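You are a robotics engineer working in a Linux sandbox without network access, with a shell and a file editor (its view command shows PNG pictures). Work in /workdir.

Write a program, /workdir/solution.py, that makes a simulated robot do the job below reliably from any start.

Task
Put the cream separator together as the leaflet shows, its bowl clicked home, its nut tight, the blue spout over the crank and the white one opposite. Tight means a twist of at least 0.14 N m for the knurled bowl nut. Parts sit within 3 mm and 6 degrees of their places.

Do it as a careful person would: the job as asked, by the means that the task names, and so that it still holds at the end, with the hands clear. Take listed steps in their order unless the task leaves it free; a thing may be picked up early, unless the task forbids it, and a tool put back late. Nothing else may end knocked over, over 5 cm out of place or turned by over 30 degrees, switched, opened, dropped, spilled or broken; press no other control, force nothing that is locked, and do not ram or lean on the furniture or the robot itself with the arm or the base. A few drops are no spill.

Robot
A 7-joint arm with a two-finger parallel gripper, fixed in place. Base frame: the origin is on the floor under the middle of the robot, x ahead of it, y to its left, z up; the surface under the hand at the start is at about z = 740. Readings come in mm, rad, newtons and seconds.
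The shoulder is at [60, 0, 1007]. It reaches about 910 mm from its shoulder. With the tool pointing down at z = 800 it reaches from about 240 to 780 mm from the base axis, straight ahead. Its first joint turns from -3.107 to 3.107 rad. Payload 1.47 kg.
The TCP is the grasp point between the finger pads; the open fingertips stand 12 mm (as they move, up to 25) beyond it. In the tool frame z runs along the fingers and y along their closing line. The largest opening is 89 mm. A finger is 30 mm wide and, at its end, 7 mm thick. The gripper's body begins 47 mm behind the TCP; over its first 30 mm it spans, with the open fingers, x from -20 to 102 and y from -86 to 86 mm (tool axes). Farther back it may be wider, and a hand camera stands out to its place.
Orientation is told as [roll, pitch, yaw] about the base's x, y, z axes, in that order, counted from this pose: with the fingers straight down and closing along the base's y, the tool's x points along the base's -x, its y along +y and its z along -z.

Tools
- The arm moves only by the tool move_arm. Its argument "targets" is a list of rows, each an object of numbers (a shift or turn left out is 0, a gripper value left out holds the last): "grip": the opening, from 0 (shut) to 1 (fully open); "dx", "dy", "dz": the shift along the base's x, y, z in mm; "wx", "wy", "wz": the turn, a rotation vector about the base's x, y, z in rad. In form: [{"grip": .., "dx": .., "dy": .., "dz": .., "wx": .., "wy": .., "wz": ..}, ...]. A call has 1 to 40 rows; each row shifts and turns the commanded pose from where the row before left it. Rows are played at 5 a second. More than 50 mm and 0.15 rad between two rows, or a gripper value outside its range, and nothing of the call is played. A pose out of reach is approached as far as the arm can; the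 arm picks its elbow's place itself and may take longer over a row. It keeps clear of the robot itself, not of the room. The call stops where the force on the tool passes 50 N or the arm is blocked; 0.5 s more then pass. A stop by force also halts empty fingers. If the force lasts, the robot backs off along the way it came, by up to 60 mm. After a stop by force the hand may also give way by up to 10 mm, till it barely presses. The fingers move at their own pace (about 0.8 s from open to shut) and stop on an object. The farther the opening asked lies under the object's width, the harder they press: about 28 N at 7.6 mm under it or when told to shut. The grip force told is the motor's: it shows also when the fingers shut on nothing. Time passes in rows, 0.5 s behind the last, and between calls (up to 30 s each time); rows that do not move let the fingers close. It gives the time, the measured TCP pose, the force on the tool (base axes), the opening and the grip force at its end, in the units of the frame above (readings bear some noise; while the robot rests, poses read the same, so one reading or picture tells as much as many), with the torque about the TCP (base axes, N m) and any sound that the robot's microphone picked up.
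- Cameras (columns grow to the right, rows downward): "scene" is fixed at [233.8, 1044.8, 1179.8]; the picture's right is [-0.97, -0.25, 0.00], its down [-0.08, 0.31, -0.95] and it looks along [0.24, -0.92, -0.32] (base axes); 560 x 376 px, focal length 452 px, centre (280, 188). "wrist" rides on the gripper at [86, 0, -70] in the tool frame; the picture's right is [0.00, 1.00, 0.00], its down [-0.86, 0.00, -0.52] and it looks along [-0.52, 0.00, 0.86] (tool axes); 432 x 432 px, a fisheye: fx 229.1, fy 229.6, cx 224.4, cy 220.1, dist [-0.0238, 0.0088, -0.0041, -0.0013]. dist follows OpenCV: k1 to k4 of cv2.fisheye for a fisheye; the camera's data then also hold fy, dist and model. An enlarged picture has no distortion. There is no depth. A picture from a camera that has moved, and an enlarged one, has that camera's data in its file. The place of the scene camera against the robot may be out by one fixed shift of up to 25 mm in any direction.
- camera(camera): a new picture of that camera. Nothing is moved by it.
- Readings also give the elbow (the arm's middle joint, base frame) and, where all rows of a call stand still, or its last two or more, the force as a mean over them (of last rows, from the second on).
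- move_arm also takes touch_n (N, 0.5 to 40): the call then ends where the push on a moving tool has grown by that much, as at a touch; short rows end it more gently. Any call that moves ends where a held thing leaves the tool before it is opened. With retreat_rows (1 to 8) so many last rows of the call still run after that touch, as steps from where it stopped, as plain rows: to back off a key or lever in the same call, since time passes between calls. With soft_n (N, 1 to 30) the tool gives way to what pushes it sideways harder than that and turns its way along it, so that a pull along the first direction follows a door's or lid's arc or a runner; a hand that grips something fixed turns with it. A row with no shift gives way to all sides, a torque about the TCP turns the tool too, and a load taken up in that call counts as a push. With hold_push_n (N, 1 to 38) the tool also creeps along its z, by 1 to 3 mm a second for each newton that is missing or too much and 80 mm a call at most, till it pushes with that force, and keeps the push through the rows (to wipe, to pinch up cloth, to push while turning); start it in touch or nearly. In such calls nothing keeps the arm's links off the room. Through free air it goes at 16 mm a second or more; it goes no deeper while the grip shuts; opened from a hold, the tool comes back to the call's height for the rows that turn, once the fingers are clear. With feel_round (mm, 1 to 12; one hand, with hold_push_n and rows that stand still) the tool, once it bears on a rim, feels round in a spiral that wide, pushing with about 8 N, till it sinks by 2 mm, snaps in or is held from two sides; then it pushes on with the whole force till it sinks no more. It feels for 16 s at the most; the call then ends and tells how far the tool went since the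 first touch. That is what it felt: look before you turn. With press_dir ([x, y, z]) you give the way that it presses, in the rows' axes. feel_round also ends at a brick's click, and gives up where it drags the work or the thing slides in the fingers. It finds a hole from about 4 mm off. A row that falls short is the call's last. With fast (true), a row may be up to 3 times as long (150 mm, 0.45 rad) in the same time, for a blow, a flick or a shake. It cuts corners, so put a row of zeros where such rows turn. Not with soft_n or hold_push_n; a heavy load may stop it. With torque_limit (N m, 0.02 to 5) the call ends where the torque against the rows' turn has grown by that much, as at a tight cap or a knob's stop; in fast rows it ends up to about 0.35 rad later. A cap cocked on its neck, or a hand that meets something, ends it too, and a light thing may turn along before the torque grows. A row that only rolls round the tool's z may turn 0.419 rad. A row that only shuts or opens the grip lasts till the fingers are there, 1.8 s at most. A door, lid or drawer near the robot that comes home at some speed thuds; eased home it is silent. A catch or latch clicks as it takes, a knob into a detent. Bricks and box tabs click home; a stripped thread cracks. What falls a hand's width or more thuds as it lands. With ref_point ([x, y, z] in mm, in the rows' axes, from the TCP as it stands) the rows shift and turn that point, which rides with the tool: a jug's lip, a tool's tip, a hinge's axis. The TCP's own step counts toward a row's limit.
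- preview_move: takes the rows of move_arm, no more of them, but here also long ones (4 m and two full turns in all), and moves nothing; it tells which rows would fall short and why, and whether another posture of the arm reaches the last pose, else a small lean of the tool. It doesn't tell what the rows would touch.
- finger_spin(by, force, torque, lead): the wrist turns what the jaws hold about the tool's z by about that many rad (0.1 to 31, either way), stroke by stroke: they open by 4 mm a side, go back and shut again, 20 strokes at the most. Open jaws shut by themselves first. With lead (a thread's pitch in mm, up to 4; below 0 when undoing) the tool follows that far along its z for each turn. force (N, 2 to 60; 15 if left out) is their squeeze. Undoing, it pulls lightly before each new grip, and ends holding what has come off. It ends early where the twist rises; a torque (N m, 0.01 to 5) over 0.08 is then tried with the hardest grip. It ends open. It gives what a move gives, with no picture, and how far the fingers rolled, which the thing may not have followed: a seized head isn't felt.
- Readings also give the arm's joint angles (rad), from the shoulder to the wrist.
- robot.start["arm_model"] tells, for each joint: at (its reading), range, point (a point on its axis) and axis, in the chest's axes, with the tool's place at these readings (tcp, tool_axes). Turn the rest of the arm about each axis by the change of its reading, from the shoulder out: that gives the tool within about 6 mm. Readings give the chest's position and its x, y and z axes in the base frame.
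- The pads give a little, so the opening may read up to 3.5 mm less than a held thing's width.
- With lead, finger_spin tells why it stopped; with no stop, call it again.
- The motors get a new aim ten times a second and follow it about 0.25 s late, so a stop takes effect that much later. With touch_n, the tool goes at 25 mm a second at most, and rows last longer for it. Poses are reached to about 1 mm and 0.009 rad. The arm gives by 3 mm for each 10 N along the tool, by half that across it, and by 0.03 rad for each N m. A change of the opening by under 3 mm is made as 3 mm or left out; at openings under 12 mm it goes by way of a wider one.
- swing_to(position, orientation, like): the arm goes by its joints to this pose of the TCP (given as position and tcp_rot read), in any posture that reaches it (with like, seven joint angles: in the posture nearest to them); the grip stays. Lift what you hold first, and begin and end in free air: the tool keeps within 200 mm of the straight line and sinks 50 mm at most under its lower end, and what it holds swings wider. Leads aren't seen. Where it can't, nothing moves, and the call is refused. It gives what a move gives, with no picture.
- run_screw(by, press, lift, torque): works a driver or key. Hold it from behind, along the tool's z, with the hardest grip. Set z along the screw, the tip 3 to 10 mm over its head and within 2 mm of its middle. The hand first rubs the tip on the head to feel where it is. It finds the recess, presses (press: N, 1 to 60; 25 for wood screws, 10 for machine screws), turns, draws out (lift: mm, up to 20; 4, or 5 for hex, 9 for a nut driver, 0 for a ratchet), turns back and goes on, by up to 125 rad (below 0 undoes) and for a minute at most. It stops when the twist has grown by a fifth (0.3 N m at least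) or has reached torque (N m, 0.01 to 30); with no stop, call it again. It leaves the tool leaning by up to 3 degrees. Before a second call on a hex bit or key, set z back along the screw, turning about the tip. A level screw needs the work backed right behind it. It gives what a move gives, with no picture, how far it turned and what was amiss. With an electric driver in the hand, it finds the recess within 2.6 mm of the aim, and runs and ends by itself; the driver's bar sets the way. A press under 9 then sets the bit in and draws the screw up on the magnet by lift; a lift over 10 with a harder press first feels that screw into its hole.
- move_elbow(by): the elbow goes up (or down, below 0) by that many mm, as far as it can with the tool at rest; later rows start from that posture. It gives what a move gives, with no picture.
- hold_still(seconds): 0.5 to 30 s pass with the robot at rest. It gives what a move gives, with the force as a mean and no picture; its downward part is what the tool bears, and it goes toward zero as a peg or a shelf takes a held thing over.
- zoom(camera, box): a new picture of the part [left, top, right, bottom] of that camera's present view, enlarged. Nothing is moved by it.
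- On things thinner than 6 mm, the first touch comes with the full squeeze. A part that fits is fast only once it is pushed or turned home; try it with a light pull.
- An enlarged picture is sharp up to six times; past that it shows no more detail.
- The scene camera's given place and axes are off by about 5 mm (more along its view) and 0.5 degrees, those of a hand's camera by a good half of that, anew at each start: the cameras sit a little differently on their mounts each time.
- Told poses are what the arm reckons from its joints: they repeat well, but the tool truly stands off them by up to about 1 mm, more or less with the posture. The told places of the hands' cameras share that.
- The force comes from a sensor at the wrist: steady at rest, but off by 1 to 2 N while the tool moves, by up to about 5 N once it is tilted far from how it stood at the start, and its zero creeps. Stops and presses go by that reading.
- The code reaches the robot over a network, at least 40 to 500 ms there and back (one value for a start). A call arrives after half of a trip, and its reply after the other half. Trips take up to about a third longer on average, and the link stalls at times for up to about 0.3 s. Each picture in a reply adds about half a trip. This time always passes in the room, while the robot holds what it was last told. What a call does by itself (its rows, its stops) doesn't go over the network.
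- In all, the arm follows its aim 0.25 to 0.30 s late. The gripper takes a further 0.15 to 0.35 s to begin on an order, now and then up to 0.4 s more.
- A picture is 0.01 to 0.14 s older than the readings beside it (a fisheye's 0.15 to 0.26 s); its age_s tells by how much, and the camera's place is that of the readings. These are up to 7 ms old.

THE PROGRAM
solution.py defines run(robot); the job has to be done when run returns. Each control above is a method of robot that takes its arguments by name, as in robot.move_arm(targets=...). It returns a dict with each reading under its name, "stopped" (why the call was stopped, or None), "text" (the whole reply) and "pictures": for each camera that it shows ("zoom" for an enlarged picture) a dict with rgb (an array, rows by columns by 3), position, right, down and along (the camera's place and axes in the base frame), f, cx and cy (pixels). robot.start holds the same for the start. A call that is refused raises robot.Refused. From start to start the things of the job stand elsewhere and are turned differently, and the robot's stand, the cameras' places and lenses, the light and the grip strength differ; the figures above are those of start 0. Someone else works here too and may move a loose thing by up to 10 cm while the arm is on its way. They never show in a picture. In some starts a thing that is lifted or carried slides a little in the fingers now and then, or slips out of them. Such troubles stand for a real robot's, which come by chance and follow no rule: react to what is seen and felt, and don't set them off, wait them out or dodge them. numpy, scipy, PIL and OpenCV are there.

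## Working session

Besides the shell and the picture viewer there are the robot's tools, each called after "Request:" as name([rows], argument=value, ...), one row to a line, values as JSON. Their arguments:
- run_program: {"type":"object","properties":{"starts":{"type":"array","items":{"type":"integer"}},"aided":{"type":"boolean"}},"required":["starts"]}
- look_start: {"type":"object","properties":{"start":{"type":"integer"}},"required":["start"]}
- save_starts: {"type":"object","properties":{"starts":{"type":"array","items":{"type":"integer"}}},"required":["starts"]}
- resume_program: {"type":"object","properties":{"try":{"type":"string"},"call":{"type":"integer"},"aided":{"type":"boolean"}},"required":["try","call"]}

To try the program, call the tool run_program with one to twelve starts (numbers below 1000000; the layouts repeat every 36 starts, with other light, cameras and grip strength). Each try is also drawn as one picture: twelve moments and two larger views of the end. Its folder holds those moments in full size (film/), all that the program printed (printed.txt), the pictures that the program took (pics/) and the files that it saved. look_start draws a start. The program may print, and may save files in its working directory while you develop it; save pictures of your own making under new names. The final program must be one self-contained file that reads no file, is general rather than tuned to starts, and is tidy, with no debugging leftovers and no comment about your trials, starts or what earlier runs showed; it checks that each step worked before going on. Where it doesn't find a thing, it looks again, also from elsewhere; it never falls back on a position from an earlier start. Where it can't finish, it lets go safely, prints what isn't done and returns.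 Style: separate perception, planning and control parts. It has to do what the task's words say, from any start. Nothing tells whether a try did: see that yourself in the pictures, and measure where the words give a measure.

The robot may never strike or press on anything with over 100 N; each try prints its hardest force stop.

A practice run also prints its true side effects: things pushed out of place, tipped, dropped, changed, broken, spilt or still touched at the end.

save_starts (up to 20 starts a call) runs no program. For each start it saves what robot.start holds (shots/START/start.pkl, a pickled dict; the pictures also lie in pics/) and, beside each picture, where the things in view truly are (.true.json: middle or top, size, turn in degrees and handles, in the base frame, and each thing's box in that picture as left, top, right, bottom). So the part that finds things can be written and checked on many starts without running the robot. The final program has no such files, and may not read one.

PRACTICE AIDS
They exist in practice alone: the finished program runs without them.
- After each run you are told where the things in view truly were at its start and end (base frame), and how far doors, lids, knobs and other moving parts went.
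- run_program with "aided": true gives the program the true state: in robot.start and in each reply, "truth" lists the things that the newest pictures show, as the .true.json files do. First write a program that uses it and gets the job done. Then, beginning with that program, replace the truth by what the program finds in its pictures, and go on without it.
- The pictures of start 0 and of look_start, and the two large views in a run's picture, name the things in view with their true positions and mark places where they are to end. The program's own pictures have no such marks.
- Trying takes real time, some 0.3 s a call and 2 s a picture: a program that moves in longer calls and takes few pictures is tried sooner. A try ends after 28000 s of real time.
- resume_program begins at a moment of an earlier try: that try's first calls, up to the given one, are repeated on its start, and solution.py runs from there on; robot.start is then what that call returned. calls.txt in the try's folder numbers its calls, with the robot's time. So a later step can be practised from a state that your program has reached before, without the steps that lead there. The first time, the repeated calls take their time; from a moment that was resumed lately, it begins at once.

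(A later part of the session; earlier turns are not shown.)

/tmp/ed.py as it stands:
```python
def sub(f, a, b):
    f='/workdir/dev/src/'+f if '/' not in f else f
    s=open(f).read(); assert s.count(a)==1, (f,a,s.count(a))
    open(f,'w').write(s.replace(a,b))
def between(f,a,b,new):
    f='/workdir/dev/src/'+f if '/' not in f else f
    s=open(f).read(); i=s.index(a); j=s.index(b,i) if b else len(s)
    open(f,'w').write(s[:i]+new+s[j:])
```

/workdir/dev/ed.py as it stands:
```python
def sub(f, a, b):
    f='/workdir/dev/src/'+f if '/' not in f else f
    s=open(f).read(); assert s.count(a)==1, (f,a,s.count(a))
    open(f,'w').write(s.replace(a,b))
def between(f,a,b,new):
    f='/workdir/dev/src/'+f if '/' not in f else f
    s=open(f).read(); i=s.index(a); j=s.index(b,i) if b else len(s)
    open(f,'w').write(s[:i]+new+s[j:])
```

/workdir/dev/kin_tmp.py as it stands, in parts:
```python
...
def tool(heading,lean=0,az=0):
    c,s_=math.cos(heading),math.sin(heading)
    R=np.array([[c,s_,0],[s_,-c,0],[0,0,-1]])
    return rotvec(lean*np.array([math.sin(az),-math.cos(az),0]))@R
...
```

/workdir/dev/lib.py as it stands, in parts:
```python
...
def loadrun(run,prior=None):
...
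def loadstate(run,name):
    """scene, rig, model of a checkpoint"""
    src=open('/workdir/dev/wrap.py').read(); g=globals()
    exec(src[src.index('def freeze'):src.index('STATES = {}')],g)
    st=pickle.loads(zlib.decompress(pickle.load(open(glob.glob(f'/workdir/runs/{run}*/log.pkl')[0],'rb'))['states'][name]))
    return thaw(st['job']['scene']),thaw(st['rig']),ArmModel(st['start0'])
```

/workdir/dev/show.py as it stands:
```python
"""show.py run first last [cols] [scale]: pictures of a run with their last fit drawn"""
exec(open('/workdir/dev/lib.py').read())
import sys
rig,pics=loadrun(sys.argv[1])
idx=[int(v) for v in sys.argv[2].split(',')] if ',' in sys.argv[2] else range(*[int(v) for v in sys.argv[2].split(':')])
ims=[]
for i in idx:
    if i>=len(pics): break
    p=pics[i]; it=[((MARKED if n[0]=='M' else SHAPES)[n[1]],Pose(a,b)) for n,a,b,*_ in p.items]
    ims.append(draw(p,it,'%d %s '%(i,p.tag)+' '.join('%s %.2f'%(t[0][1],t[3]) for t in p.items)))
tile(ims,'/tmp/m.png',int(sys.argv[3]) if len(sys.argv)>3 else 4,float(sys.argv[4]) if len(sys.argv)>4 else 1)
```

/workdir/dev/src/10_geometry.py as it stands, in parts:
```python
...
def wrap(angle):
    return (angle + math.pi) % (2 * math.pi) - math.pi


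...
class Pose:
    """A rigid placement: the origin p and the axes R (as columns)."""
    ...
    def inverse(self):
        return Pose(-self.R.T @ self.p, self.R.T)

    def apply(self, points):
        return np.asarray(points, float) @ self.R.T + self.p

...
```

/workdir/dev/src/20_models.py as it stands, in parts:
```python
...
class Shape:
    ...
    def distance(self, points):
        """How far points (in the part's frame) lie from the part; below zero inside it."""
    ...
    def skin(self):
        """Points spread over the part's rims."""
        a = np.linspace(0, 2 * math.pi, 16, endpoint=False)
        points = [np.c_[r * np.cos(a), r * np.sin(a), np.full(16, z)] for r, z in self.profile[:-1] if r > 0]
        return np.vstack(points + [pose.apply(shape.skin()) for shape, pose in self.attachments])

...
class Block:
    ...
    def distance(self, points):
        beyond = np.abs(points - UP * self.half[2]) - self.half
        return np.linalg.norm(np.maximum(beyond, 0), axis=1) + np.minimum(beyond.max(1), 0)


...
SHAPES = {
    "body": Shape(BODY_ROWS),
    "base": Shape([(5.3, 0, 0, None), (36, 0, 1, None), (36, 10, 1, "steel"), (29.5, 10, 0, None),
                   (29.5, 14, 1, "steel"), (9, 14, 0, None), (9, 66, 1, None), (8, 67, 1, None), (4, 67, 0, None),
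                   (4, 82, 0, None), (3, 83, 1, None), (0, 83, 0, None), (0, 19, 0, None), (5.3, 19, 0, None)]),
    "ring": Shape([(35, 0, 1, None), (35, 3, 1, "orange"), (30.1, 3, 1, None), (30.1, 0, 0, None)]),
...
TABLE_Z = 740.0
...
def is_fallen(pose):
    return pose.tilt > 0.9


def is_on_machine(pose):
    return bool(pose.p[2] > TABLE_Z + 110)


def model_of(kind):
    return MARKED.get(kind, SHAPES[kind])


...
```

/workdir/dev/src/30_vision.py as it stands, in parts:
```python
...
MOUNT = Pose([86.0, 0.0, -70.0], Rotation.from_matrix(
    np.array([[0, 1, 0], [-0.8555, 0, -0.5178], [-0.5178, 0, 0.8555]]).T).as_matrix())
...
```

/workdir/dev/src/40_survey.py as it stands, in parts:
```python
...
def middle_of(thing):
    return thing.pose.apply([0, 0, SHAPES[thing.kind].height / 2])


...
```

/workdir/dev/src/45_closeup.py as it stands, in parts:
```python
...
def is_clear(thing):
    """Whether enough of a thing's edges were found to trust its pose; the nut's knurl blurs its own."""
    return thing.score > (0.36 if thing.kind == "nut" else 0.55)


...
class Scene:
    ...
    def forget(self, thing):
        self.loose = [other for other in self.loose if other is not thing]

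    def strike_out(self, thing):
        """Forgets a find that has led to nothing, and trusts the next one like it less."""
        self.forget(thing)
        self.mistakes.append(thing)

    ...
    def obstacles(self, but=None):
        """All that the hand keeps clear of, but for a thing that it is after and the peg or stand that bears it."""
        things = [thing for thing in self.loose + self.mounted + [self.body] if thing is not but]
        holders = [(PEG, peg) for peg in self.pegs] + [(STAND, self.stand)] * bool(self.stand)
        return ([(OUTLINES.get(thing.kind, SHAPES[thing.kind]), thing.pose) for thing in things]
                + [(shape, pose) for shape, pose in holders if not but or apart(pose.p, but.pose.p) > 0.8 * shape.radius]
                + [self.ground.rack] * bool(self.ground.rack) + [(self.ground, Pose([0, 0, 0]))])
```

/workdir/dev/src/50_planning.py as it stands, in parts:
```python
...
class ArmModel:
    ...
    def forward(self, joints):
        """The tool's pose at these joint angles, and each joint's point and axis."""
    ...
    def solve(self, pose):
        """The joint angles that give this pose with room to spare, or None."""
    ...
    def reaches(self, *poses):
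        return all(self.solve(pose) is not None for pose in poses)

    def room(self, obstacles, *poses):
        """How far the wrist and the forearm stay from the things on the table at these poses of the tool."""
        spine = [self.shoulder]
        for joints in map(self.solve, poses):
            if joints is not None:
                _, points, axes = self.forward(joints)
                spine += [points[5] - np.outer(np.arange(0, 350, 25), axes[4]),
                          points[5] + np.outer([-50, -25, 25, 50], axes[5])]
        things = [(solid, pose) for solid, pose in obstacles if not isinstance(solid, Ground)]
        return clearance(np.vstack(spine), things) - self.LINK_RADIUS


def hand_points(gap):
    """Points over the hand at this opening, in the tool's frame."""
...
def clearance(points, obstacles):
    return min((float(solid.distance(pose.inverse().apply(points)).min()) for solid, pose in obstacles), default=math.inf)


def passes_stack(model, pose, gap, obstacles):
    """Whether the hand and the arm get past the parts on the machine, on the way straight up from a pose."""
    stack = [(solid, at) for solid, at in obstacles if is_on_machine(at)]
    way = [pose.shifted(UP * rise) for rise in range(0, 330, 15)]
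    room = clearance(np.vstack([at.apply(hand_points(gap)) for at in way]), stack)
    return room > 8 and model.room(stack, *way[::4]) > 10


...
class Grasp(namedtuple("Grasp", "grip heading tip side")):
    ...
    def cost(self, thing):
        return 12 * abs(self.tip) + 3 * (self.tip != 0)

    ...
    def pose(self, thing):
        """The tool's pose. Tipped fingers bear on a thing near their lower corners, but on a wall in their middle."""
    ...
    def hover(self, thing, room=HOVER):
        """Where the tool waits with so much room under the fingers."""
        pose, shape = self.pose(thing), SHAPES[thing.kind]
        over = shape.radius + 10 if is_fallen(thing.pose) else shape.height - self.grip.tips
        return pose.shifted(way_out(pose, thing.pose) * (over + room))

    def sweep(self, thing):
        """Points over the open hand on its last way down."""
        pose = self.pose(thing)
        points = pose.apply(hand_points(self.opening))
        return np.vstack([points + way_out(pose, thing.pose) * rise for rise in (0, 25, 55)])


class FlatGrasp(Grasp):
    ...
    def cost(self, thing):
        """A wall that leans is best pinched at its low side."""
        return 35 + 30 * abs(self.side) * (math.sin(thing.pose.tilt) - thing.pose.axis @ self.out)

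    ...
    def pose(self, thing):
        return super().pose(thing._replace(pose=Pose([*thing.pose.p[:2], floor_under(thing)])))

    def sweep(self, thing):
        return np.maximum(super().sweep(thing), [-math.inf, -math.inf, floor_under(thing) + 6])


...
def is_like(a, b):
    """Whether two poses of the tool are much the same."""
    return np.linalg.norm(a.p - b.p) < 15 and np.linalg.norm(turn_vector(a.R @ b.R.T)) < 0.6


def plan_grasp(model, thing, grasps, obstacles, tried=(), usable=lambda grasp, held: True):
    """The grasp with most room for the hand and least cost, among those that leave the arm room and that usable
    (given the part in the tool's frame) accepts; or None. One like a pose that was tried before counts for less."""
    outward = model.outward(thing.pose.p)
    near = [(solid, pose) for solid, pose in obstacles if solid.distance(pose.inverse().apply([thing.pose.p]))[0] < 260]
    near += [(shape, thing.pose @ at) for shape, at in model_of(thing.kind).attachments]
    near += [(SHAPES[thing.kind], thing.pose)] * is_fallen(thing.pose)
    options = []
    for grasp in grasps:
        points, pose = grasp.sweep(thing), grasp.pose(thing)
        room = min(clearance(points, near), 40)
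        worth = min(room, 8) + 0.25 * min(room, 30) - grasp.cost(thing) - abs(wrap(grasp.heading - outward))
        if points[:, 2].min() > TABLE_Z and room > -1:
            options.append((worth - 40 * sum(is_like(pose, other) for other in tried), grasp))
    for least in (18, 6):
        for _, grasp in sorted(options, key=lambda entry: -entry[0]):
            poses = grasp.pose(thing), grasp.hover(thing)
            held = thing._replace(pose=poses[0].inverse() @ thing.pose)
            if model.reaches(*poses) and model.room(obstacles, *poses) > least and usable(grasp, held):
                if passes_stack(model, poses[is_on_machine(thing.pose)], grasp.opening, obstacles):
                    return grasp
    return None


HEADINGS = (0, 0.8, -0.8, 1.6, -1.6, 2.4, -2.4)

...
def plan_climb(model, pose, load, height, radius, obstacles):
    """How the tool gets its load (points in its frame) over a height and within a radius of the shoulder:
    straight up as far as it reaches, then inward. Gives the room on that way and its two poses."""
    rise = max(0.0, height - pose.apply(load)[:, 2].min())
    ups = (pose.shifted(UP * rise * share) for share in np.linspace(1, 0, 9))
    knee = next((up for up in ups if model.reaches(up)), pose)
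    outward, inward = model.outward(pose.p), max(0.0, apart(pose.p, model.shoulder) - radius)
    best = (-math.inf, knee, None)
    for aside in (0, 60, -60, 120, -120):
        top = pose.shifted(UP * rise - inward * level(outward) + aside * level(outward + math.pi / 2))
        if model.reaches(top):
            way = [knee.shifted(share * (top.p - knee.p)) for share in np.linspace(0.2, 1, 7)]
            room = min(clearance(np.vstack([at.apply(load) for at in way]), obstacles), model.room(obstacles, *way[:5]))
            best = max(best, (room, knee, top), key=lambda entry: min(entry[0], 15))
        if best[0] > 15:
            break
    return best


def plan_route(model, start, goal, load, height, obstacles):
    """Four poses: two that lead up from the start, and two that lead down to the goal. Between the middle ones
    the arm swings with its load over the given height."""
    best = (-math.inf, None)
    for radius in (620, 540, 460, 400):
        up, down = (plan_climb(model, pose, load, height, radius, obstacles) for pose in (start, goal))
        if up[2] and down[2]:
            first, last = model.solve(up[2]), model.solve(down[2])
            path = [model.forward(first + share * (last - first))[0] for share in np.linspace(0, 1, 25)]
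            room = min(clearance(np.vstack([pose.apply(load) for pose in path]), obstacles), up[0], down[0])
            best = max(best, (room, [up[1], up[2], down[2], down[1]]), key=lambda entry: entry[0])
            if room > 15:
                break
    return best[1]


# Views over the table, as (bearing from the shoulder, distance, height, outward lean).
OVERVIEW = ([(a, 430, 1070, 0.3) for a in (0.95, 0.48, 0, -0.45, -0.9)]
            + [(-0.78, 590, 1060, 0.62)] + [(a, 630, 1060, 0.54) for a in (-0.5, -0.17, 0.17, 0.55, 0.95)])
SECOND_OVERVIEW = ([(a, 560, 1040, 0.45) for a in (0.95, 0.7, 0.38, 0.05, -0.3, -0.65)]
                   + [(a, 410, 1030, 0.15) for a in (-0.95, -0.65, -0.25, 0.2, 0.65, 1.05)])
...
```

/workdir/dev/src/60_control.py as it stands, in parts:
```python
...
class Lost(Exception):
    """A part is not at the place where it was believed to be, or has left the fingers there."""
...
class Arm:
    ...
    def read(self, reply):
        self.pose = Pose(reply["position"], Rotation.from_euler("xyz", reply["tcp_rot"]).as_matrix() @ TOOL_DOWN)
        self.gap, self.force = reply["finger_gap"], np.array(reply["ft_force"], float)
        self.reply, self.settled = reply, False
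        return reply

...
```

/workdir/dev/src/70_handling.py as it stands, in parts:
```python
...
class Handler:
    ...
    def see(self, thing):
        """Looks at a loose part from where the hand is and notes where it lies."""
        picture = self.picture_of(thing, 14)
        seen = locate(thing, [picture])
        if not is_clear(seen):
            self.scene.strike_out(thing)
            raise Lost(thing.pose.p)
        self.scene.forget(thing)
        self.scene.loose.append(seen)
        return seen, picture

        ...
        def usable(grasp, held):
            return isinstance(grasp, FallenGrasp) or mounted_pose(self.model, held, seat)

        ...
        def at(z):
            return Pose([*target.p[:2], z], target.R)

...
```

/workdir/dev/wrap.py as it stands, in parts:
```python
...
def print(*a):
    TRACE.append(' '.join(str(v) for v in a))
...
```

```bash
cd /workdir; sed -n '/call 677/,/call 771/p' runs/071_start72/trace.txt | cut -c1-200
```

```text
! LOST plug [ 469.84 -399.95  746.81] ['set_on', 'lower_onto', 'target_on'] call 677
 #678 move_ {'d': [0.0, 0.0, 211.1]} t1306 [405.1, -338.6, 1042.9] F [-0.1, -0.9, -1.5] T [0.19, 0.07, -0.08] gap 34.4 0.1 
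 #679 move_ {'d': [-59.4, 58.3, 70.4]} t1308 [345.0, -279.6, 1114.3] F [0.1, -1.4, -0.7] T [0.22, 0.06, -0.08] gap 34.4 0.0 
 #680 swing {} t1310 [316.7, -306.6, 1134.1] F [-1.0, 0.3, 0.3] T [-0.05, -0.15, 0.01] gap 34.4 0.0 
 #681 move_ {'d': [0.0, 0.0, 0.0], 'g': 88.8} t1312 [316.9, -306.5, 1134.2] F [-0.6, 0.3, -0.4] T [-0.06, -0.12, 0.02] gap 88.8 0.0 mean force: [-0.76, 0.25, -0.29]
 #682 move_ {'d': [46.6, -55.6, 0.0]} t1313 [363.8, -362.6, 1134.0] F [-0.6, 0.5, -0.2] T [-0.07, -0.11, 0.01] gap 88.8 0.1 
 #683 picture 186
 #684 swing {} t1315 [429.0, -294.4, 1133.8] F [-1.0, 0.4, -0.4] T [-0.07, -0.19, 0.02] gap 88.8 0.0 
 #685 picture 187
SURVEY {'plug': 1} -> plug [ 469 -402    3] t83 0.40
GRASP plug FallenGrasp heading -0.74 (out -0.78) tip 0.90 side 1
 #686 swing {} t1323 [392.0, -331.9, 1113.0] F [-2.1, 0.1, -0.3] T [-0.02, -0.23, 0.16] gap 88.8 0.0 
 #687 move_ {'d': [0.0, 0.0, 0.0], 'g': 39.6} t1325 [392.9, -331.6, 1113.6] F [-2.0, 0.1, -0.1] T [0.0, -0.22, 0.15] gap 40.0 0.1 mean force: [-2.06, 0.07, -0.14]
 #688 move_ {'d': [0.0, 0.0, -264.3]} t1327 [392.5, -331.8, 848.2] F [-2.0, 0.3, 0.2] T [0.0, -0.18, 0.14] gap 40.0 0.0 
 #689 picture 188
SEE plug [ 468.2  -401.9   745.67] tilt 86.5 yaw 137.4 moved [-0.43  0.02  2.83] share 0.88
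 #690 move_ {'d': [-0.6, 0.5, -45.2]} t1329 [391.3, -331.4, 803.2] F [-2.2, 0.1, -0.1] T [0.0, -0.22, 0.15] gap 40.0 0.0 
 #691 move_ {'touch_n': 4, 'd': [0.0, 0.0, -32.9]} t1331 [391.1, -331.4, 770.7] F [-2.0, 0.0, -0.1] T [0.02, -0.21, 0.16] gap 40.0 0.0 
 #692 picture 189
SEE plug [ 468.3  -401.56  745.67] tilt 86.5 yaw 137.3 moved [0.1  0.34 0.  ] share 0.84
 #693 move_ {'d': [0.0, 0.0, 0.0], 'g': 0.0} t1334 [391.1, -331.4, 770.7] F [-2.1, -0.2, -0.1] T [0.01, -0.2, 0.16] gap 21.6 27.7 mean force: [-2.0, -0.04, -0.11]
 #694 move_ {'touch_n': 15, 'd': [0.0, 0.0, 25.0]} t1336 [392.0, -331.2, 796.0] F [-2.0, 0.2, -0.9] T [-0.01, -0.2, 0.14] gap 21.6 28.0 
 #695 move_ {'d': [0.0, 0.0, 35.0]} t1337 [391.6, -330.3, 830.2] F [-2.2, 0.0, -0.7] T [0.03, -0.21, 0.17] gap 21.6 27.6 
 #696 picture 190
HELD plug d [-0.13  0.15 -0.25] w [ 0.17  0.16 -0.12] share 0.97 world [ 468.83 -401.05  805.88] tilt 86.7 yaw 137.3
 #697 move_ {'d': [0.0, 0.0, 293.8]} t1341 [391.2, -331.1, 1124.6] F [-2.4, 0.4, -1.0] T [-0.04, -0.27, 0.17] gap 21.6 27.9 
 #698 move_ {'d': [-6.3, 6.3, 0.0]} t1342 [385.6, -325.4, 1123.2] F [-2.0, 0.3, -1.0] T [-0.01, -0.2, 0.15] gap 21.6 28.0 
 #699 swing {} t1345 [519.9, 19.0, 1199.5] F [-1.0, 0.1, -1.1] T [-0.12, -0.18, 0.1] gap 21.6 27.5 
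 #700 move_ {'d': [10.3, 0.4, 0.0]} t1346 [529.9, 18.7, 1199.8] F [-0.8, 0.0, -0.6] T [-0.15, -0.15, 0.08] gap 21.6 27.4 
 #701 move_ {'d': [0.0, 0.0, -20.0]} t1347 [530.0, 19.0, 1179.7] F [-0.9, -0.1, -0.5] T [-0.18, -0.2, 0.11] gap 21.6 28.0 
 #702 picture 191
! SLID plug d [-26.67   2.24  -6.54] w [ -1.83 -10.67   0.98] share 0.76 world [ 533.56  -18.08 1094.42] tilt 10.9 yaw -88.3
 #703 move_ {'d': [0.7, 1.7, -15.0]} t1350 [530.7, 20.9, 1164.0] F [-0.6, 0.0, -1.2] T [-0.01, -0.12, 0.05] gap 21.6 27.8 
 #704 picture 192
HELD plug d [ 0.25 -0.51  0.09] w [ 0.57  0.07 -0.26] share 0.67 world [ 529.53    0.58 1074.16] tilt 0.7 yaw -87.9
 #705 move_ {'touch_n': 3, 'd': [0.0, 0.0, -64.1]} t1354 [530.6, 20.0, 1100.5] F [-0.5, 0.2, -1.0] T [-0.03, -0.1, 0.05] gap 21.6 28.0 
 #706 picture 193
HELD plug d [ 0.12 -0.02  0.03] w [ 0.02 -0.04 -0.01] share 0.63 world [ 529.59    0.03 1010.13] tilt 0.7 yaw -87.9
 #707 move_ {'d': [-0.3, -0.1, -0.1]} t1356 [530.8, 20.3, 1099.8] F [-0.8, 0.5, -0.9] T [-0.06, -0.12, 0.04] gap 21.6 27.4 
 #708 picture 194
HELD plug d [ 0.07 -0.03  0.06] w [ 0.09 -0.04 -0.04] share 0.64 world [ 530.68    0.1  1009.38] tilt 0.2 yaw -87.9
 #709 move_ {'touch_n': 3, 'd': [0.0, 0.0, -17.0]} t1359 [530.7, 20.4, 1084.2] F [-0.7, 0.2, -0.3] T [-0.04, -0.1, 0.03] gap 21.6 27.7 stopped in row 5: TOUCH
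 #710 move_ {'d': [0.0, 0.0, 16.1]} t1360 [530.7, 20.3, 1099.8] F [-0.4, 0.5, -1.2] T [-0.08, -0.07, 0.03] gap 21.6 27.7 
 #711 picture 195
HELD plug d [-0.25 -0.06 -0.01] w [ 0.13 -0.22 -0.05] share 0.65 world [ 530.72   -0.42 1009.59] tilt 0.4 yaw -87.9
 #712 move_ {'touch_n': 3, 'd': [0.0, 0.0, -17.4]} t1363 [531.0, 20.8, 1084.1] F [-0.5, 0.1, -0.1] T [-0.03, -0.12, 0.05] gap 21.6 27.8 stopped in row 5: TOUCH
 #713 move_ {'d': [0.0, 0.0, 16.0]} t1364 [530.3, 20.3, 1099.5] F [-0.7, 0.4, -1.2] T [-0.08, -0.13, 0.05] gap 21.6 27.4 
 #714 picture 196
HELD plug d [0.15 0.04 0.04] w [-0.07 -0.02  0.03] share 0.64 world [ 530.45   -0.1  1009.09] tilt 0.4 yaw -87.9
 #715 move_ {'d': [1.0, -0.7, 1.1]} t1366 [531.7, 19.4, 1100.5] F [-0.6, 0.4, -1.1] T [-0.06, -0.11, 0.05] gap 21.6 28.0 
 #716 picture 197
HELD plug d [-0.   -0.18  0.02] w [ 0.37 -0.16 -0.16] share 0.63 world [ 531.25   -0.13 1010.1 ] tilt 0.7 yaw -87.9
 #717 move_ {'touch_n': 3, 'd': [0.0, 0.0, -18.0]} t1368 [531.2, 19.4, 1084.6] F [-0.7, 0.4, -0.3] T [-0.08, -0.09, 0.03] gap 21.6 27.8 stopped in row 5: TOUCH
 #718 move_ {'d': [0.0, 0.0, 15.9]} t1370 [531.1, 19.4, 1099.2] F [-0.8, 0.5, -1.5] T [-0.1, -0.11, 0.04] gap 21.6 27.4 
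 #719 picture 198
HELD plug d [-0.16  0.17  0.01] w [-0.33 -0.15  0.15] share 0.68 world [ 531.76   -0.2  1009.67] tilt 0.1 yaw -87.9
 #720 move_ {'d': [-2.0, 0.7, 0.4]} t1371 [529.3, 20.5, 1100.7] F [-0.7, 0.1, -1.1] T [-0.03, -0.13, 0.04] gap 21.6 28.1 
 #721 picture 199
! SLID plug d [ 1.57  0.21 17.59] w [ 0.11 -7.61 -0.04] share 0.96 world [529.91  -4.78 993.63] tilt 7.7 yaw -87.8
 #722 move_ {'d': [0.2, -9.1, 18.8]} t1374 [529.5, 11.1, 1119.1] F [-0.7, 0.5, -1.2] T [-0.09, -0.11, 0.01] gap 21.6 27.7 
 #723 picture 200
HELD plug d [ 0.06 -0.01  0.06] w [ 0.04  0.18 -0.01] share 0.91 world [ 528.34   -0.1  1009.45] tilt 0.5 yaw -87.8
 #724 move_ {'d': [0.3, 0.5, 0.6]} t1376 [529.6, 11.5, 1120.2] F [-0.4, 0.2, -1.1] T [-0.03, -0.08, 0.01] gap 21.6 28.4 
 #725 move_ {'touch_n': 3, 'd': [0.0, 0.0, -17.8]} t1378 [530.2, 11.4, 1102.2] F [-0.3, 0.2, -1.1] T [-0.04, -0.07, 0.01] gap 21.6 27.9 
 #726 move_ {'touch_n': 3, 'd': [0.0, 0.0, -12.0]} t1380 [530.0, 11.4, 1090.4] F [-0.3, 0.0, -0.9] T [0.0, -0.07, 0.02] gap 21.6 27.8 
 #727 move_ {'d': [0.0, 0.0, 0.0], 'g': 34.2} t1381 [530.0, 11.4, 1090.5] F [-0.5, 0.1, -0.3] T [-0.03, -0.1, 0.02] gap 34.4 0.0 mean force: [-0.37, 0.09, -0.45]
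 #728 move_ {'d': [0.8, -0.1, 60.5]} t1382 [530.8, 11.8, 1149.5] F [-0.7, 0.1, -0.8] T [-0.05, -0.12, 0.02] gap 34.4 0.1 
 #729 picture 201
! OFF plug [ 4.99  0.44 -8.1 ] tilt 3.0 yaw -0.0 share 0.93
 #730 swing {} t1387 [530.6, -0.5, 1162.1] F [-0.3, -0.2, -0.5] T [0.04, -0.05, -0.01] gap 34.4 0.0 
 #731 move_ {'d': [0.0, 0.0, 0.0], 'g': 88.8} t1390 [530.6, -0.4, 1162.3] F [-0.3, -0.2, -0.3] T [0.02, -0.06, -0.01] gap 88.8 0.1 mean force: [-0.27, -0.04, -0.31]
 #732 picture 202
 #733 swing {} t1394 [530.7, -0.1, 1162.1] F [-0.1, -0.4, 0.0] T [0.07, -0.04, 0.0] gap 88.8 0.0 
 #734 picture 203
! OFF plug [-0.92 -0.08 -8.12] tilt 0.5 yaw -0.0 share 0.84
! LOST plug [530.45  -0.12 983.2 ] ['note_on_machine'] call 734
 #735 move_ {'d': [0.0, 0.0, 50.0]} t1396 [530.6, 0.1, 1212.0] F [0.0, 0.0, -0.9] T [0.0, -0.02, 0.01] gap 88.8 0.1 
 #736 picture 204
! OFF plug [ 5.23 -2.99 -2.01] tilt 4.9 yaw 0.2 share 0.94
 #737 swing {} t1401 [530.5, -0.1, 1162.7] F [0.0, -0.1, -0.3] T [0.01, -0.02, 0.0] gap 88.8 0.1 
 #738 picture 205
 #739 swing {} t1405 [530.4, 0.2, 1162.8] F [-0.1, 0.3, 0.0] T [-0.03, -0.03, -0.01] gap 88.8 0.0 
 #740 picture 206
! OFF plug [-0.46 -0.34  4.6 ] tilt 0.2 yaw 0.0 share 0.56
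GRASP plug Grasp heading 0.00 (out 0.00) tip 0.00 side 0
 #741 swing {} t1410 [530.4, -0.6, 1172.3] F [-0.1, -0.1, -0.2] T [0.02, -0.02, -0.01] gap 88.8 0.1 
 #742 move_ {'d': [0.0, 0.0, 0.0], 'g': 39.6} t1412 [530.4, -0.7, 1172.4] F [-0.2, -0.1, -0.3] T [0.02, -0.03, 0.0] gap 40.0 0.1 mean force: [-0.13, -0.12, -0.22]
 #743 picture 207
SEE plug [533.33   0.04 975.8 ] tilt 1.7 yaw -90.0 moved [  3.22  -0.3  -12.  ] share 0.93
GRASP plug Grasp heading 0.00 (out 0.00) tip 0.00 side 0
 #744 swing {} t1416 [528.2, -0.1, 1161.1] F [0.0, -0.2, 0.1] T [0.03, -0.02, -0.02] gap 40.0 0.0 
 #745 picture 208
SEE plug [533.19  -0.16 975.94] tilt 1.7 yaw -90.0 moved [-0.14 -0.2   0.14] share 0.94
 #746 move_ {'d': [1.0, -0.2, -42.8]} t1418 [528.8, -0.3, 1117.8] F [-0.1, 0.0, 0.1] T [0.01, -0.04, -0.01] gap 40.0 0.1 
 #747 move_ {'touch_n': 4, 'd': [1.0, 0.0, -32.5]} t1421 [529.3, -0.3, 1085.5] F [-0.2, 0.1, 0.0] T [-0.01, -0.04, -0.01] gap 40.0 0.0 
 #748 picture 209
SEE plug [532.18  -0.4  975.07] tilt 1.5 yaw -90.0 moved [-1.01 -0.24 -0.87] share 0.79
 #749 move_ {'d': [0.0, 0.0, 0.0], 'g': 0.0} t1423 [529.4, -0.4, 1085.8] F [-0.1, -0.1, 0.2] T [-0.01, -0.02, -0.01] gap 21.6 27.9 mean force: [-0.12, -0.03, 0.14]
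 #750 move_ {'touch_n': 15, 'd': [0.0, 0.0, 25.0]} t1425 [529.4, -0.3, 1110.3] F [0.0, -0.1, -0.3] T [0.02, -0.01, 0.0] gap 0.0 22.9 stopped in row 5: the held thing left the tool; the commanded pose 
! LOST plug [ 529.4   -0.3 1110.3] ['set_on', 'pick_up', 'shift', 'move', 'check_hold'] call 750
 #751 move_ {'d': [0.0, 0.0, 50.0]} t1426 [529.1, -0.4, 1160.0] F [0.2, 0.1, -0.4] T [-0.02, 0.01, -0.01] gap 0.0 22.2 heard: thud, thud
 #752 picture 210
! OFF plug [-5.9   3.48  3.48] tilt 14.8 yaw -0.0 share 0.47
 #753 swing {} t1429 [530.7, -0.1, 1162.5] F [0.0, 0.2, 0.0] T [-0.02, 0.0, 0.0] gap 0.0 21.4 
 #754 move_ {'d': [0.0, 0.0, 0.0], 'g': 88.8} t1432 [530.8, -0.0, 1162.5] F [0.1, 0.2, 0.1] T [-0.04, 0.0, 0.0] gap 88.8 0.0 mean force: [-0.01, 0.13, 0.03]
 #755 picture 211
 #756 swing {} t1436 [530.4, -0.0, 1162.3] F [-0.1, 0.0, -0.2] T [0.0, -0.02, -0.02] gap 88.8 0.1 
 #757 picture 212
! OFF plug [ 1.07 -1.09 -0.3 ] tilt 1.1 yaw 0.0 share 0.00
 #758 swing {} t1439 [467.9, -41.3, 1134.1] F [-0.2, 0.0, 0.1] T [0.02, -0.04, 0.0] gap 88.8 0.2 
 #759 picture 213
 #760 swing {} t1441 [468.2, 40.9, 1134.1] F [-0.6, -0.2, 0.3] T [0.03, -0.1, 0.0] gap 88.8 0.0 
 #761 picture 214
SURVEY {'plug': 1} -> plug [ 428 -309    4] t86 0.47
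GRASP plug FallenGrasp heading -1.70 (out -0.70) tip 0.36 side 1
 #762 swing {} t1449 [439.8, -217.7, 1110.9] F [-0.5, 0.3, -0.2] T [-0.05, -0.08, 0.02] gap 88.8 0.0 
 #763 move_ {'d': [0.0, 0.0, 0.0], 'g': 39.6} t1451 [439.6, -217.2, 1110.8] F [-0.3, 0.4, -0.2] T [-0.06, -0.06, 0.01] gap 40.0 0.1 mean force: [-0.45, 0.36, -0.2]
 #764 move_ {'d': [0.0, 0.0, -261.9]} t1454 [439.1, -217.2, 848.4] F [-0.5, 0.6, 0.3] T [-0.05, -0.09, 0.03] gap 40.0 0.1 
 #765 picture 215
SEE plug [ 428.07 -309.18  745.67] tilt 86.5 yaw 82.9 moved [ 0.01 -0.08  1.31] share 0.82
 #766 move_ {'d': [-0.0, -0.0, -42.5]} t1456 [439.9, -217.2, 806.4] F [-0.1, 0.0, 0.0] T [0.02, -0.05, 0.01] gap 40.0 0.1 
 #767 move_ {'touch_n': 4, 'd': [0.0, 0.0, -32.9]} t1458 [439.6, -217.2, 773.4] F [-0.4, 0.3, -0.1] T [-0.03, -0.08, 0.02] gap 40.0 0.0 
 #768 picture 216
SEE plug [ 428.   -309.7   745.67] tilt 86.5 yaw 82.7 moved [-0.06 -0.53 -0.  ] share 0.81
 #769 move_ {'d': [0.0, 0.0, 0.0], 'g': 0.0} t1460 [439.4, -217.1, 773.4] F [-0.6, 0.4, 0.1] T [-0.03, -0.08, 0.01] gap 21.6 28.1 mean force: [-0.46, 0.32, 0.06]
 #770 move_ {'touch_n': 15, 'd': [0.0, 0.0, 25.0]} t1462 [438.9, -217.3, 798.2] F [-0.6, 0.3, 0.0] T [-0.05, -0.11, 0.03] gap 20.8 0.1 
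 #771 move_ {'d': [0.0, 0.0, 35.0]} t1463 [438.8, -217.0, 810.0] F [-0.5, 0.2, -0.2] T [-0.04, -0.08, 0.01] gap 0.0 22.9 stopped in row 1: the held thing left the tool; the commanded pose is now the m
! LOST plug [ 438.8 -217.   810. ] ['set_on', 'pick_up', 'shift', 'move', 'check_hold'] call 771
```

```bash
cd /workdir; python3 dev/show.py 071_start72 190,191,192,193,199,200,201,202,207,209,210,213 4 0.75
```

```text
(no output)
```

View /tmp/m.png

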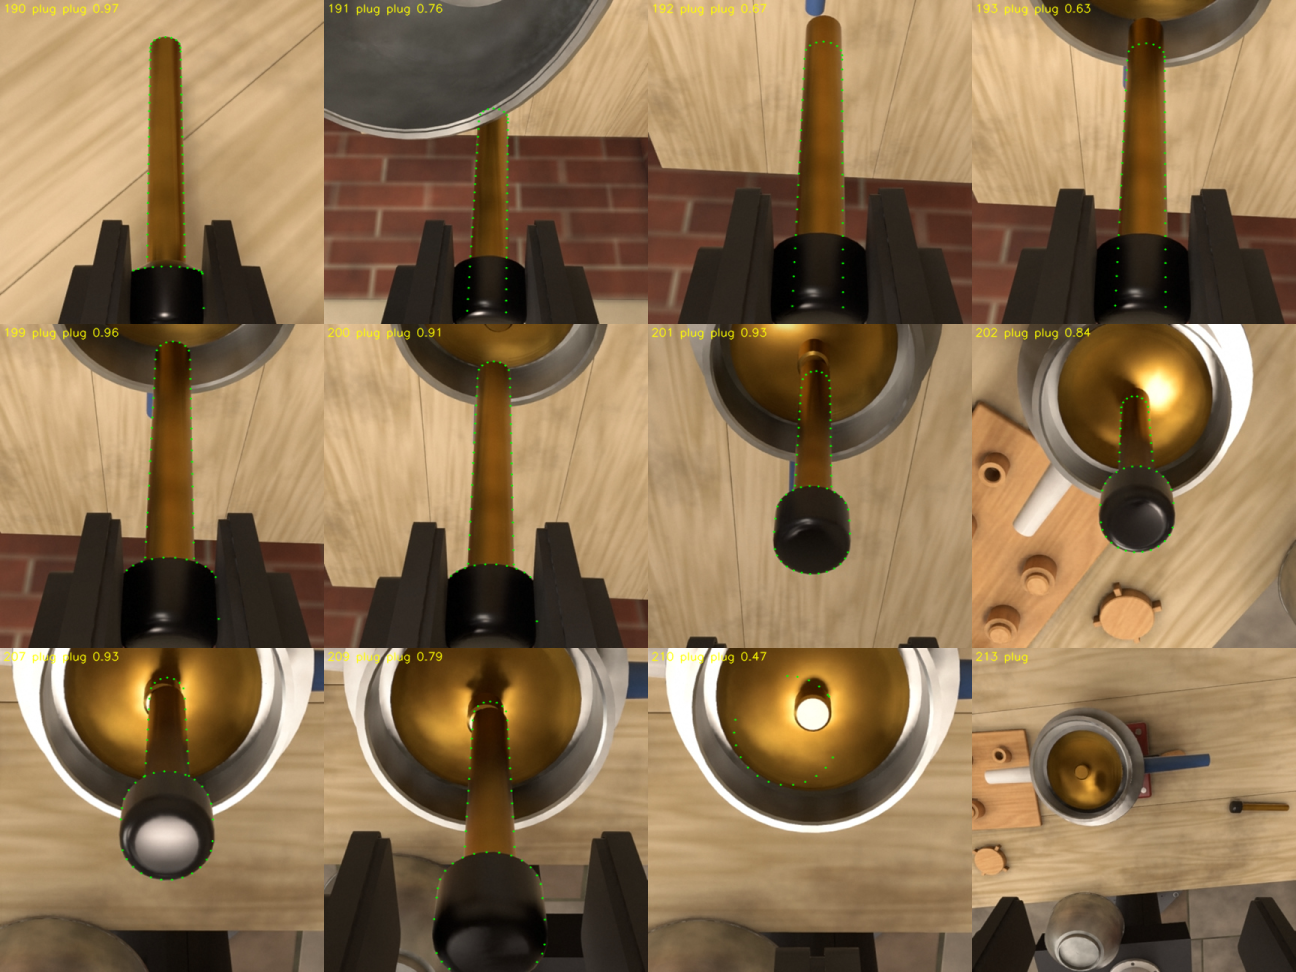

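```bash
cd /workdir; sed -n '696,702p' runs/071_start72/calls.txt | cut -c1-400; cat > /tmp/t4.py <<'E'
exec(open('/workdir/dev/lib.py').read())
scene,rig,model=loadstate('071_start72','17')
_,pics=loadrun('071_start72')
a,b=pics[190],pics[191]
(_,kind),P,R,*_=a.items[0]; held=a.tool.inverse()@Pose(P,R)
A=Pose([385.6,-325.4,1123.2],a.tool.R); B=Pose([519.9,19,1199.5],b.tool.R)
ja,jb=model.solve(A),model.solve(B); print(ja,jb)
load=held.apply(SHAPES['plug'].skin()); obs=scene.obstacles()[:-1]
for s in np.linspace(0,1,13):
    T=model.forward(ja+s*(jb-ja))[0]
    print('%.2f'%s,T.p,(T@held).p,'%.0f %.0f'%(clearance(T.apply(load),obs),clearance(T.apply(hand_points(21.6)),obs)))
E
python3 /tmp/t4.py
```

```text
696 1337.5 s zoom
697 1341.0 s move_arm
698 1342.0 s move_arm
699 1345.2 s swing_to
700 1346.2 s move_arm
701 1347.3 s move_arm
702 1347.8 s zoom
[-0.78 -0.62  0.    2.58  0.12  0.28 -0.14] [ 0.37  0.08  0.    1.38 -0.6   1.85 -1.36]
0.00 [ 385.6  -325.39 1123.2 ] [ 462.53 -395.43 1098.22] 272 226
0.08 [ 423.28 -296.67 1123.78] [ 507.98 -352.05 1089.03] 233 192
0.17 [ 454.39 -265.86 1124.31] [ 542.5  -306.56 1079.27] 196 159
0.25 [ 479.31 -234.26 1125.23] [ 566.68 -261.33 1069.72] 162 131
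0.33 [ 498.65 -202.86 1127.  ] [ 581.61 -218.25 1061.2 ] 131 110
0.42 [ 513.14 -172.3  1129.99] [ 588.68 -178.62 1054.48] 99 90
0.50 [ 523.48 -142.87 1134.55] [ 589.38 -143.14 1050.26] 67 68
0.58 [ 530.3 -114.6 1140.9] [ 585.15 -111.95 1049.07] 38 56
0.67 [ 534.04  -87.29 1149.17] [ 577.18  -84.72 1051.29] 12 58
0.75 [ 534.93  -60.61 1159.35] [ 566.38  -60.77 1057.08] -0 72
0.83 [ 533.01  -34.21 1171.32] [ 553.26  -39.25 1066.38] 26 92
0.92 [ 528.1    -7.75 1184.82] [ 537.99  -19.24 1078.91] 53 110
1.00 [ 519.88   18.99 1199.48] [ 520.42    0.11 1094.17] 69 119
```

```bash
cd /workdir; grep -v "^ #.*\(swing\|move_\)" runs/071_start73/trace.txt | sed -n '/INJECTED/,/call 494/p' | grep -v picture | cut -c1-200; grep -B1 "^SEE top" runs/071_start73/trace.txt | grep picture | tr '\n' ' '
```

```text
! INJECTED top disc [526.9, 154.5, 1019.8]
! LOST top disc [ 526.9  154.5 1019.8] ['set_on', 'lower_onto', 'bring_over', 'travel', 'check_hold'] call 366
SURVEY {'top disc': 1} -> top disc [519 161  26] t34 0.50
GRASP top disc Grasp heading -0.41 (out 0.34) tip 0.30 side 0
SEE top disc [518.88 160.2  767.51] tilt 33.1 yaw 7.2 moved [ 0.38 -0.57  1.07] share 0.39
! LOST top disc [518.51 160.77 766.45] ['set_on', 'pick_up', 'hover_over', 'see'] call 376
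SURVEY {'top disc': 1} -> top disc [519 161  26] t34 0.35
GRASP top disc Grasp heading -0.41 (out 0.34) tip 0.30 side 0
SEE top disc [518.54 160.65 767.15] tilt 33.5 yaw 7.2 moved [-0.06 -0.17  1.01] share 0.37
! LOST top disc [518.6  160.81 766.14] ['set_on', 'pick_up', 'hover_over', 'see'] call 388
SURVEY {'top disc': 1} -> top disc [518 161  27] t35 0.24
GRASP top disc Grasp heading -0.41 (out 0.34) tip 0.30 side 0
SEE top disc [518.56 160.71 766.95] tilt 37.2 yaw 9.1 moved [ 0.21  0.14 -0.16] share 0.36
! LOST top disc [518.35 160.57 767.11] ['set_on', 'pick_up', 'hover_over', 'see'] call 425
SURVEY {'top disc': 1} -> top disc [518 161  27] t35 0.17
SURVEY {'top disc': 1} -> top disc [518 161  27] t34 0.17
GRASP top disc Grasp heading -0.41 (out 0.34) tip 0.30 side 0
SEE top disc [518.95 160.17 767.94] tilt 37.0 yaw 9.4 moved [ 0.62 -0.46  0.82] share 0.37
! LOST top disc [518.33 160.63 767.12] ['set_on', 'pick_up', 'hover_over', 'see'] call 494
 #356 picture 94  #359 picture 95  #376 picture 99  #388 picture 102  #425 picture 115  #494 picture 139  #563 picture 163  #569 picture 164  #637 picture 188  #642 picture 189  #709 picture 213  #714 picture 214  #782 picture 238 
```

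```bash
cd /workdir; python3 dev/show.py 071_start73 97,98,99,139,189,238 3 1.0
```

```text
(no output)
```

View /tmp/m.png

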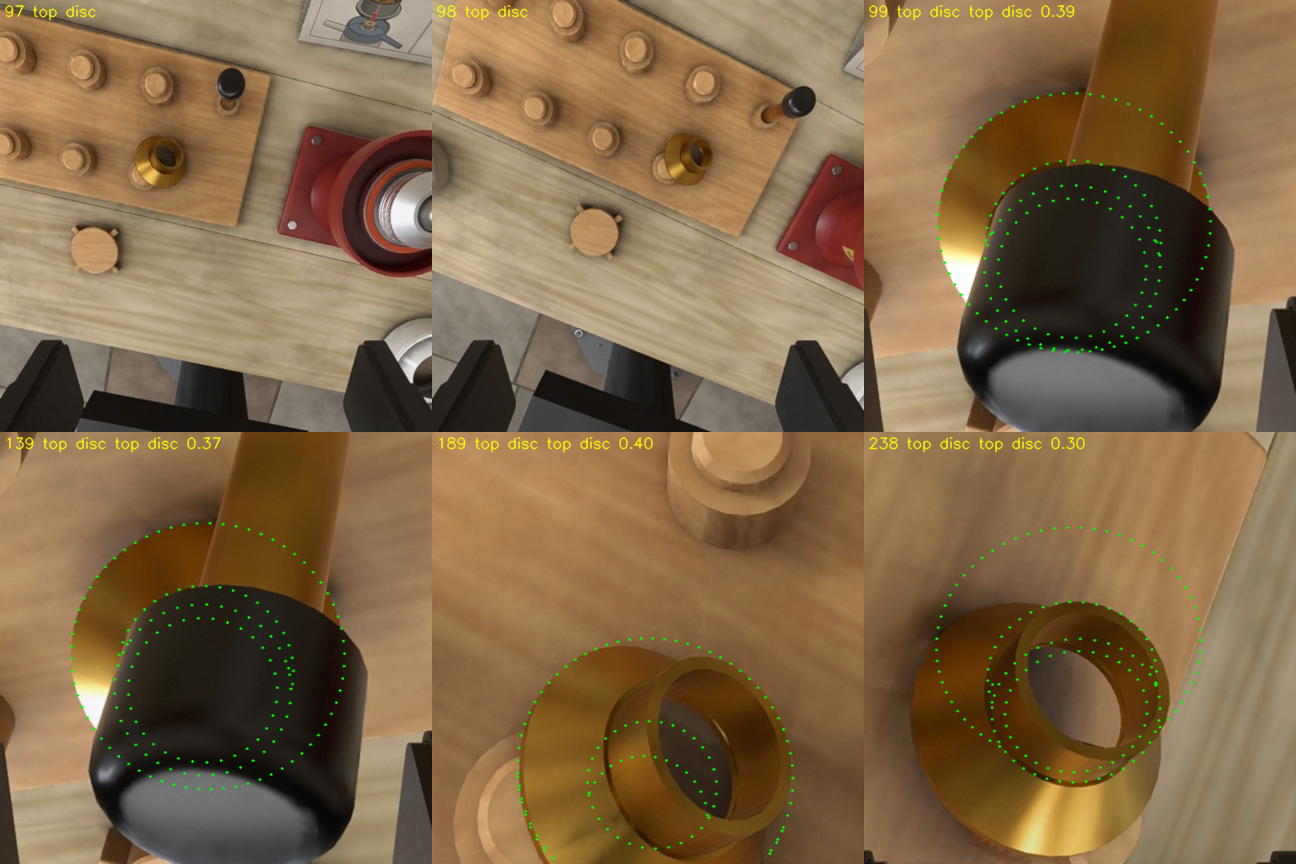

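```bash
cd /workdir; cat > /tmp/e1.py <<'E'
exec(open('/workdir/dev/ed.py').read())
sub('50_planning.py','''        things = [(solid, pose) for solid, pose in obstacles if not isinstance(solid, Ground)]
        return clearance(np.vstack(spine), things) - self.LINK_RADIUS''','''        return clearance(np.vstack(spine), things_among(obstacles)) - self.LINK_RADIUS''')
sub('50_planning.py','''def passes_stack(''','''def things_among(obstacles):
    """The obstacles whose shape is known, unlike that of the surroundings."""
    return [(solid, pose) for solid, pose in obstacles if not isinstance(solid, Ground)]


def room_along(way, load, obstacles, least):
    """The room for a load (points in the tool's frame) on a way; none at all where a thing leaves less than the least."""
    points = np.vstack([pose.apply(load) for pose in way])
    room = clearance(points, obstacles)
    return room if room > least or clearance(points, things_among(obstacles)) > least else -math.inf


def is_hidden(thing, tool, obstacles):
    """Whether something stands in the camera's way."""
    eye = (tool @ MOUNT).p
    return clearance(eye + np.outer(np.linspace(0, 0.75, 12), middle_of(thing) - eye), things_among(obstacles)) < 6


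def passes_stack(''')
sub('50_planning.py','''    room = clearance(np.vstack([at.apply(hand_points(gap)) for at in way]), stack)
    return room > 8 and model.room(stack, *way[::4]) > 10''','''    return room_along(way, hand_points(gap), stack, 8) > 8 and model.room(stack, *way[::4]) > 10''')
between('50_planning.py','def plan_grasp(','HEADINGS = ','''def plan_grasp(model, thing, grasps, obstacles, tried=(), usable=lambda grasp, held: True):
    """The grasp with most room for the hand, a free view and least cost, among those that leave the arm room and that
    usable (given the part in the tool's frame) accepts; or None. One like a pose that was tried before counts for less."""
    outward = model.outward(thing.pose.p)
    others = [(solid, pose) for solid, pose in obstacles if solid.distance(pose.inverse().apply([thing.pose.p]))[0] < 260]
    near = others + [(shape, thing.pose @ at) for shape, at in model_of(thing.kind).attachments]
    near += [(SHAPES[thing.kind], thing.pose)] * is_fallen(thing.pose)
    options = []
    for grasp in grasps:
        points, poses = grasp.sweep(thing), (grasp.pose(thing), grasp.hover(thing))
        room = min(clearance(points, near), 30)
        if points[:, 2].min() > TABLE_Z and room > -1:
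            worth = min(room, 8) + 0.25 * room - grasp.cost(thing) - abs(wrap(grasp.heading - outward))
            worth -= 6 * is_hidden(thing, poses[1], others) + 40 * sum(is_like(poses[0], other) for other in tried)
            options.append((worth, grasp, poses))
    for least in (18, 6):
        for _, grasp, poses in sorted(options, key=lambda entry: -entry[0]):
            held = thing._replace(pose=poses[0].inverse() @ thing.pose)
            if model.reaches(*poses) and model.room(obstacles, *poses) > least and usable(grasp, held):
                if passes_stack(model, poses[is_on_machine(thing.pose)], grasp.opening, obstacles):
                    return grasp
    return None


''')
sub('50_planning.py','''            room = min(clearance(np.vstack([at.apply(load) for at in way]), obstacles), model.room(obstacles, *way[:5]))''','''            room = min(room_along(way, load, obstacles, 2), model.room(obstacles, *way[:5]))''')
between('50_planning.py','def plan_route(','# Views over the table','''def plan_route(model, start, goal, load, height, obstacles):
    """Four poses: two that lead up from the start, and two that lead down to the goal; or None. Between the middle
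    ones the arm swings with its load over the given height, or higher where the load would dip too low on the way."""
    best = (-math.inf, None)
    for extra in (0, 45, 90):
        for radius in (620, 540, 460, 400):
            up, down = (plan_climb(model, pose, load, height + extra, radius, obstacles) for pose in (start, goal))
            if up[2] and down[2]:
                first, last = model.solve(up[2]), model.solve(down[2])
                way = [model.forward(first + share * (last - first))[0] for share in np.linspace(0, 1, 25)]
                room = min(room_along(way, load, obstacles, 20), up[0], down[0])
                best = max(best, (room, [up[1], up[2], down[2], down[1]]), key=lambda entry: entry[0])
                if room > 15:
                    break
        if best[1]:
            break
    return best[1]


''')
sub('70_handling.py','''        if not is_clear(seen):
            self.scene.strike_out(thing)
            raise Lost(thing.pose.p)
        self.scene.forget(thing)''','''        if not is_clear(seen):
            self.tried.append(self.grasp.pose(thing))
            self.scene.strike_out(thing)
            raise Lost(thing.pose.p)
        self.scene.forget(thing)''')
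E
python3 /tmp/e1.py; cat dev/t_plan.py
```

```text
exec(open('/workdir/dev/lib.py').read())
import sys
for run in sys.argv[1:]:
    st=int(run.split('start')[1]); start=pickle.load(open(f'/workdir/shots/{st}/start.pkl','rb')); model=ArmModel(start)
    rig,pics=loadlog(run); rig.offset=np.mean([p.offset for p in pics],0)
    for p in pics: p.place(); learn_wood(p)
    body=survey(pics,Ground(pics),Counter(['body']))[0]; scene=Scene(body,pics); o=[]
    aim=view_pose(model,OVERVIEW[2])
    for kind in ORDER:
        th=scene.next_of(kind); seat=scene.seat(kind)
        if th is None: o.append(kind+' MISSING'); scene.mounted.append(Thing(kind,seat)); continue
        obs=scene.obstacles(but=th); out=model.outward(th.pose.p)
        if kind=='ring': g=plan_grasp(model,th,grasps_round(RING_SPAN,out,[0]),obs)
        else: g=plan_grasp(model,th,grasps_for(model,th),obs,lambda g,held:mounted_pose(model,held,seat))
        if g is None: o.append('%s NO GRASP r%.0f'%(kind,apart(th.pose.p,model.shoulder)))
        else:
            pose=g.pose(th); room=clearance(np.vstack([pose.apply(hand_points(g.opening))+way_out(pose,th.pose)*r for r in (0,25,55)]),obs)
            r1=plan_route(model,aim,g.hover(th),hand_points(g.opening),scene.top()+35,scene.obstacles())
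            scene.forget(th); held=th._replace(pose=pose.inverse()@th.pose); tgt=mounted_pose(model,held,seat) or seat
            load=np.vstack([hand_points(g.grip.width),held.pose.apply(model_of(kind).skin())])
            goal=Pose([*tgt.p[:2],scene.top()+15],tgt.R)@held.pose.inverse()
            lift=model.reaches(pose.shifted(UP*60))
            r2=plan_route(model,pose.shifted(UP*60),goal,load,scene.top()+35,scene.obstacles())
            at=tgt@held.pose.inverse(); room2=clearance(at.apply(hand_points(g.grip.width+0.7*g.grip.spare)),scene.obstacles())
            if g.tip or room<6 or not r1 or not r2 or not lift or room2<0: o.append('%s r%.0f tip%.2f room %.0f/%.0f%s'%(kind,apart(th.pose.p,model.shoulder),g.tip,room,room2,'' if r1 and r2 and lift else ' ROUTE %s %s %s'%(bool(r1),bool(r2),lift)))
            aim=goal
        scene.forget(th); scene.mounted.append(Thing(kind,seat))
    print(run,'body r%.0f'%apart(body.pose.p,model.shoulder),'; '.join(o),flush=True)
```

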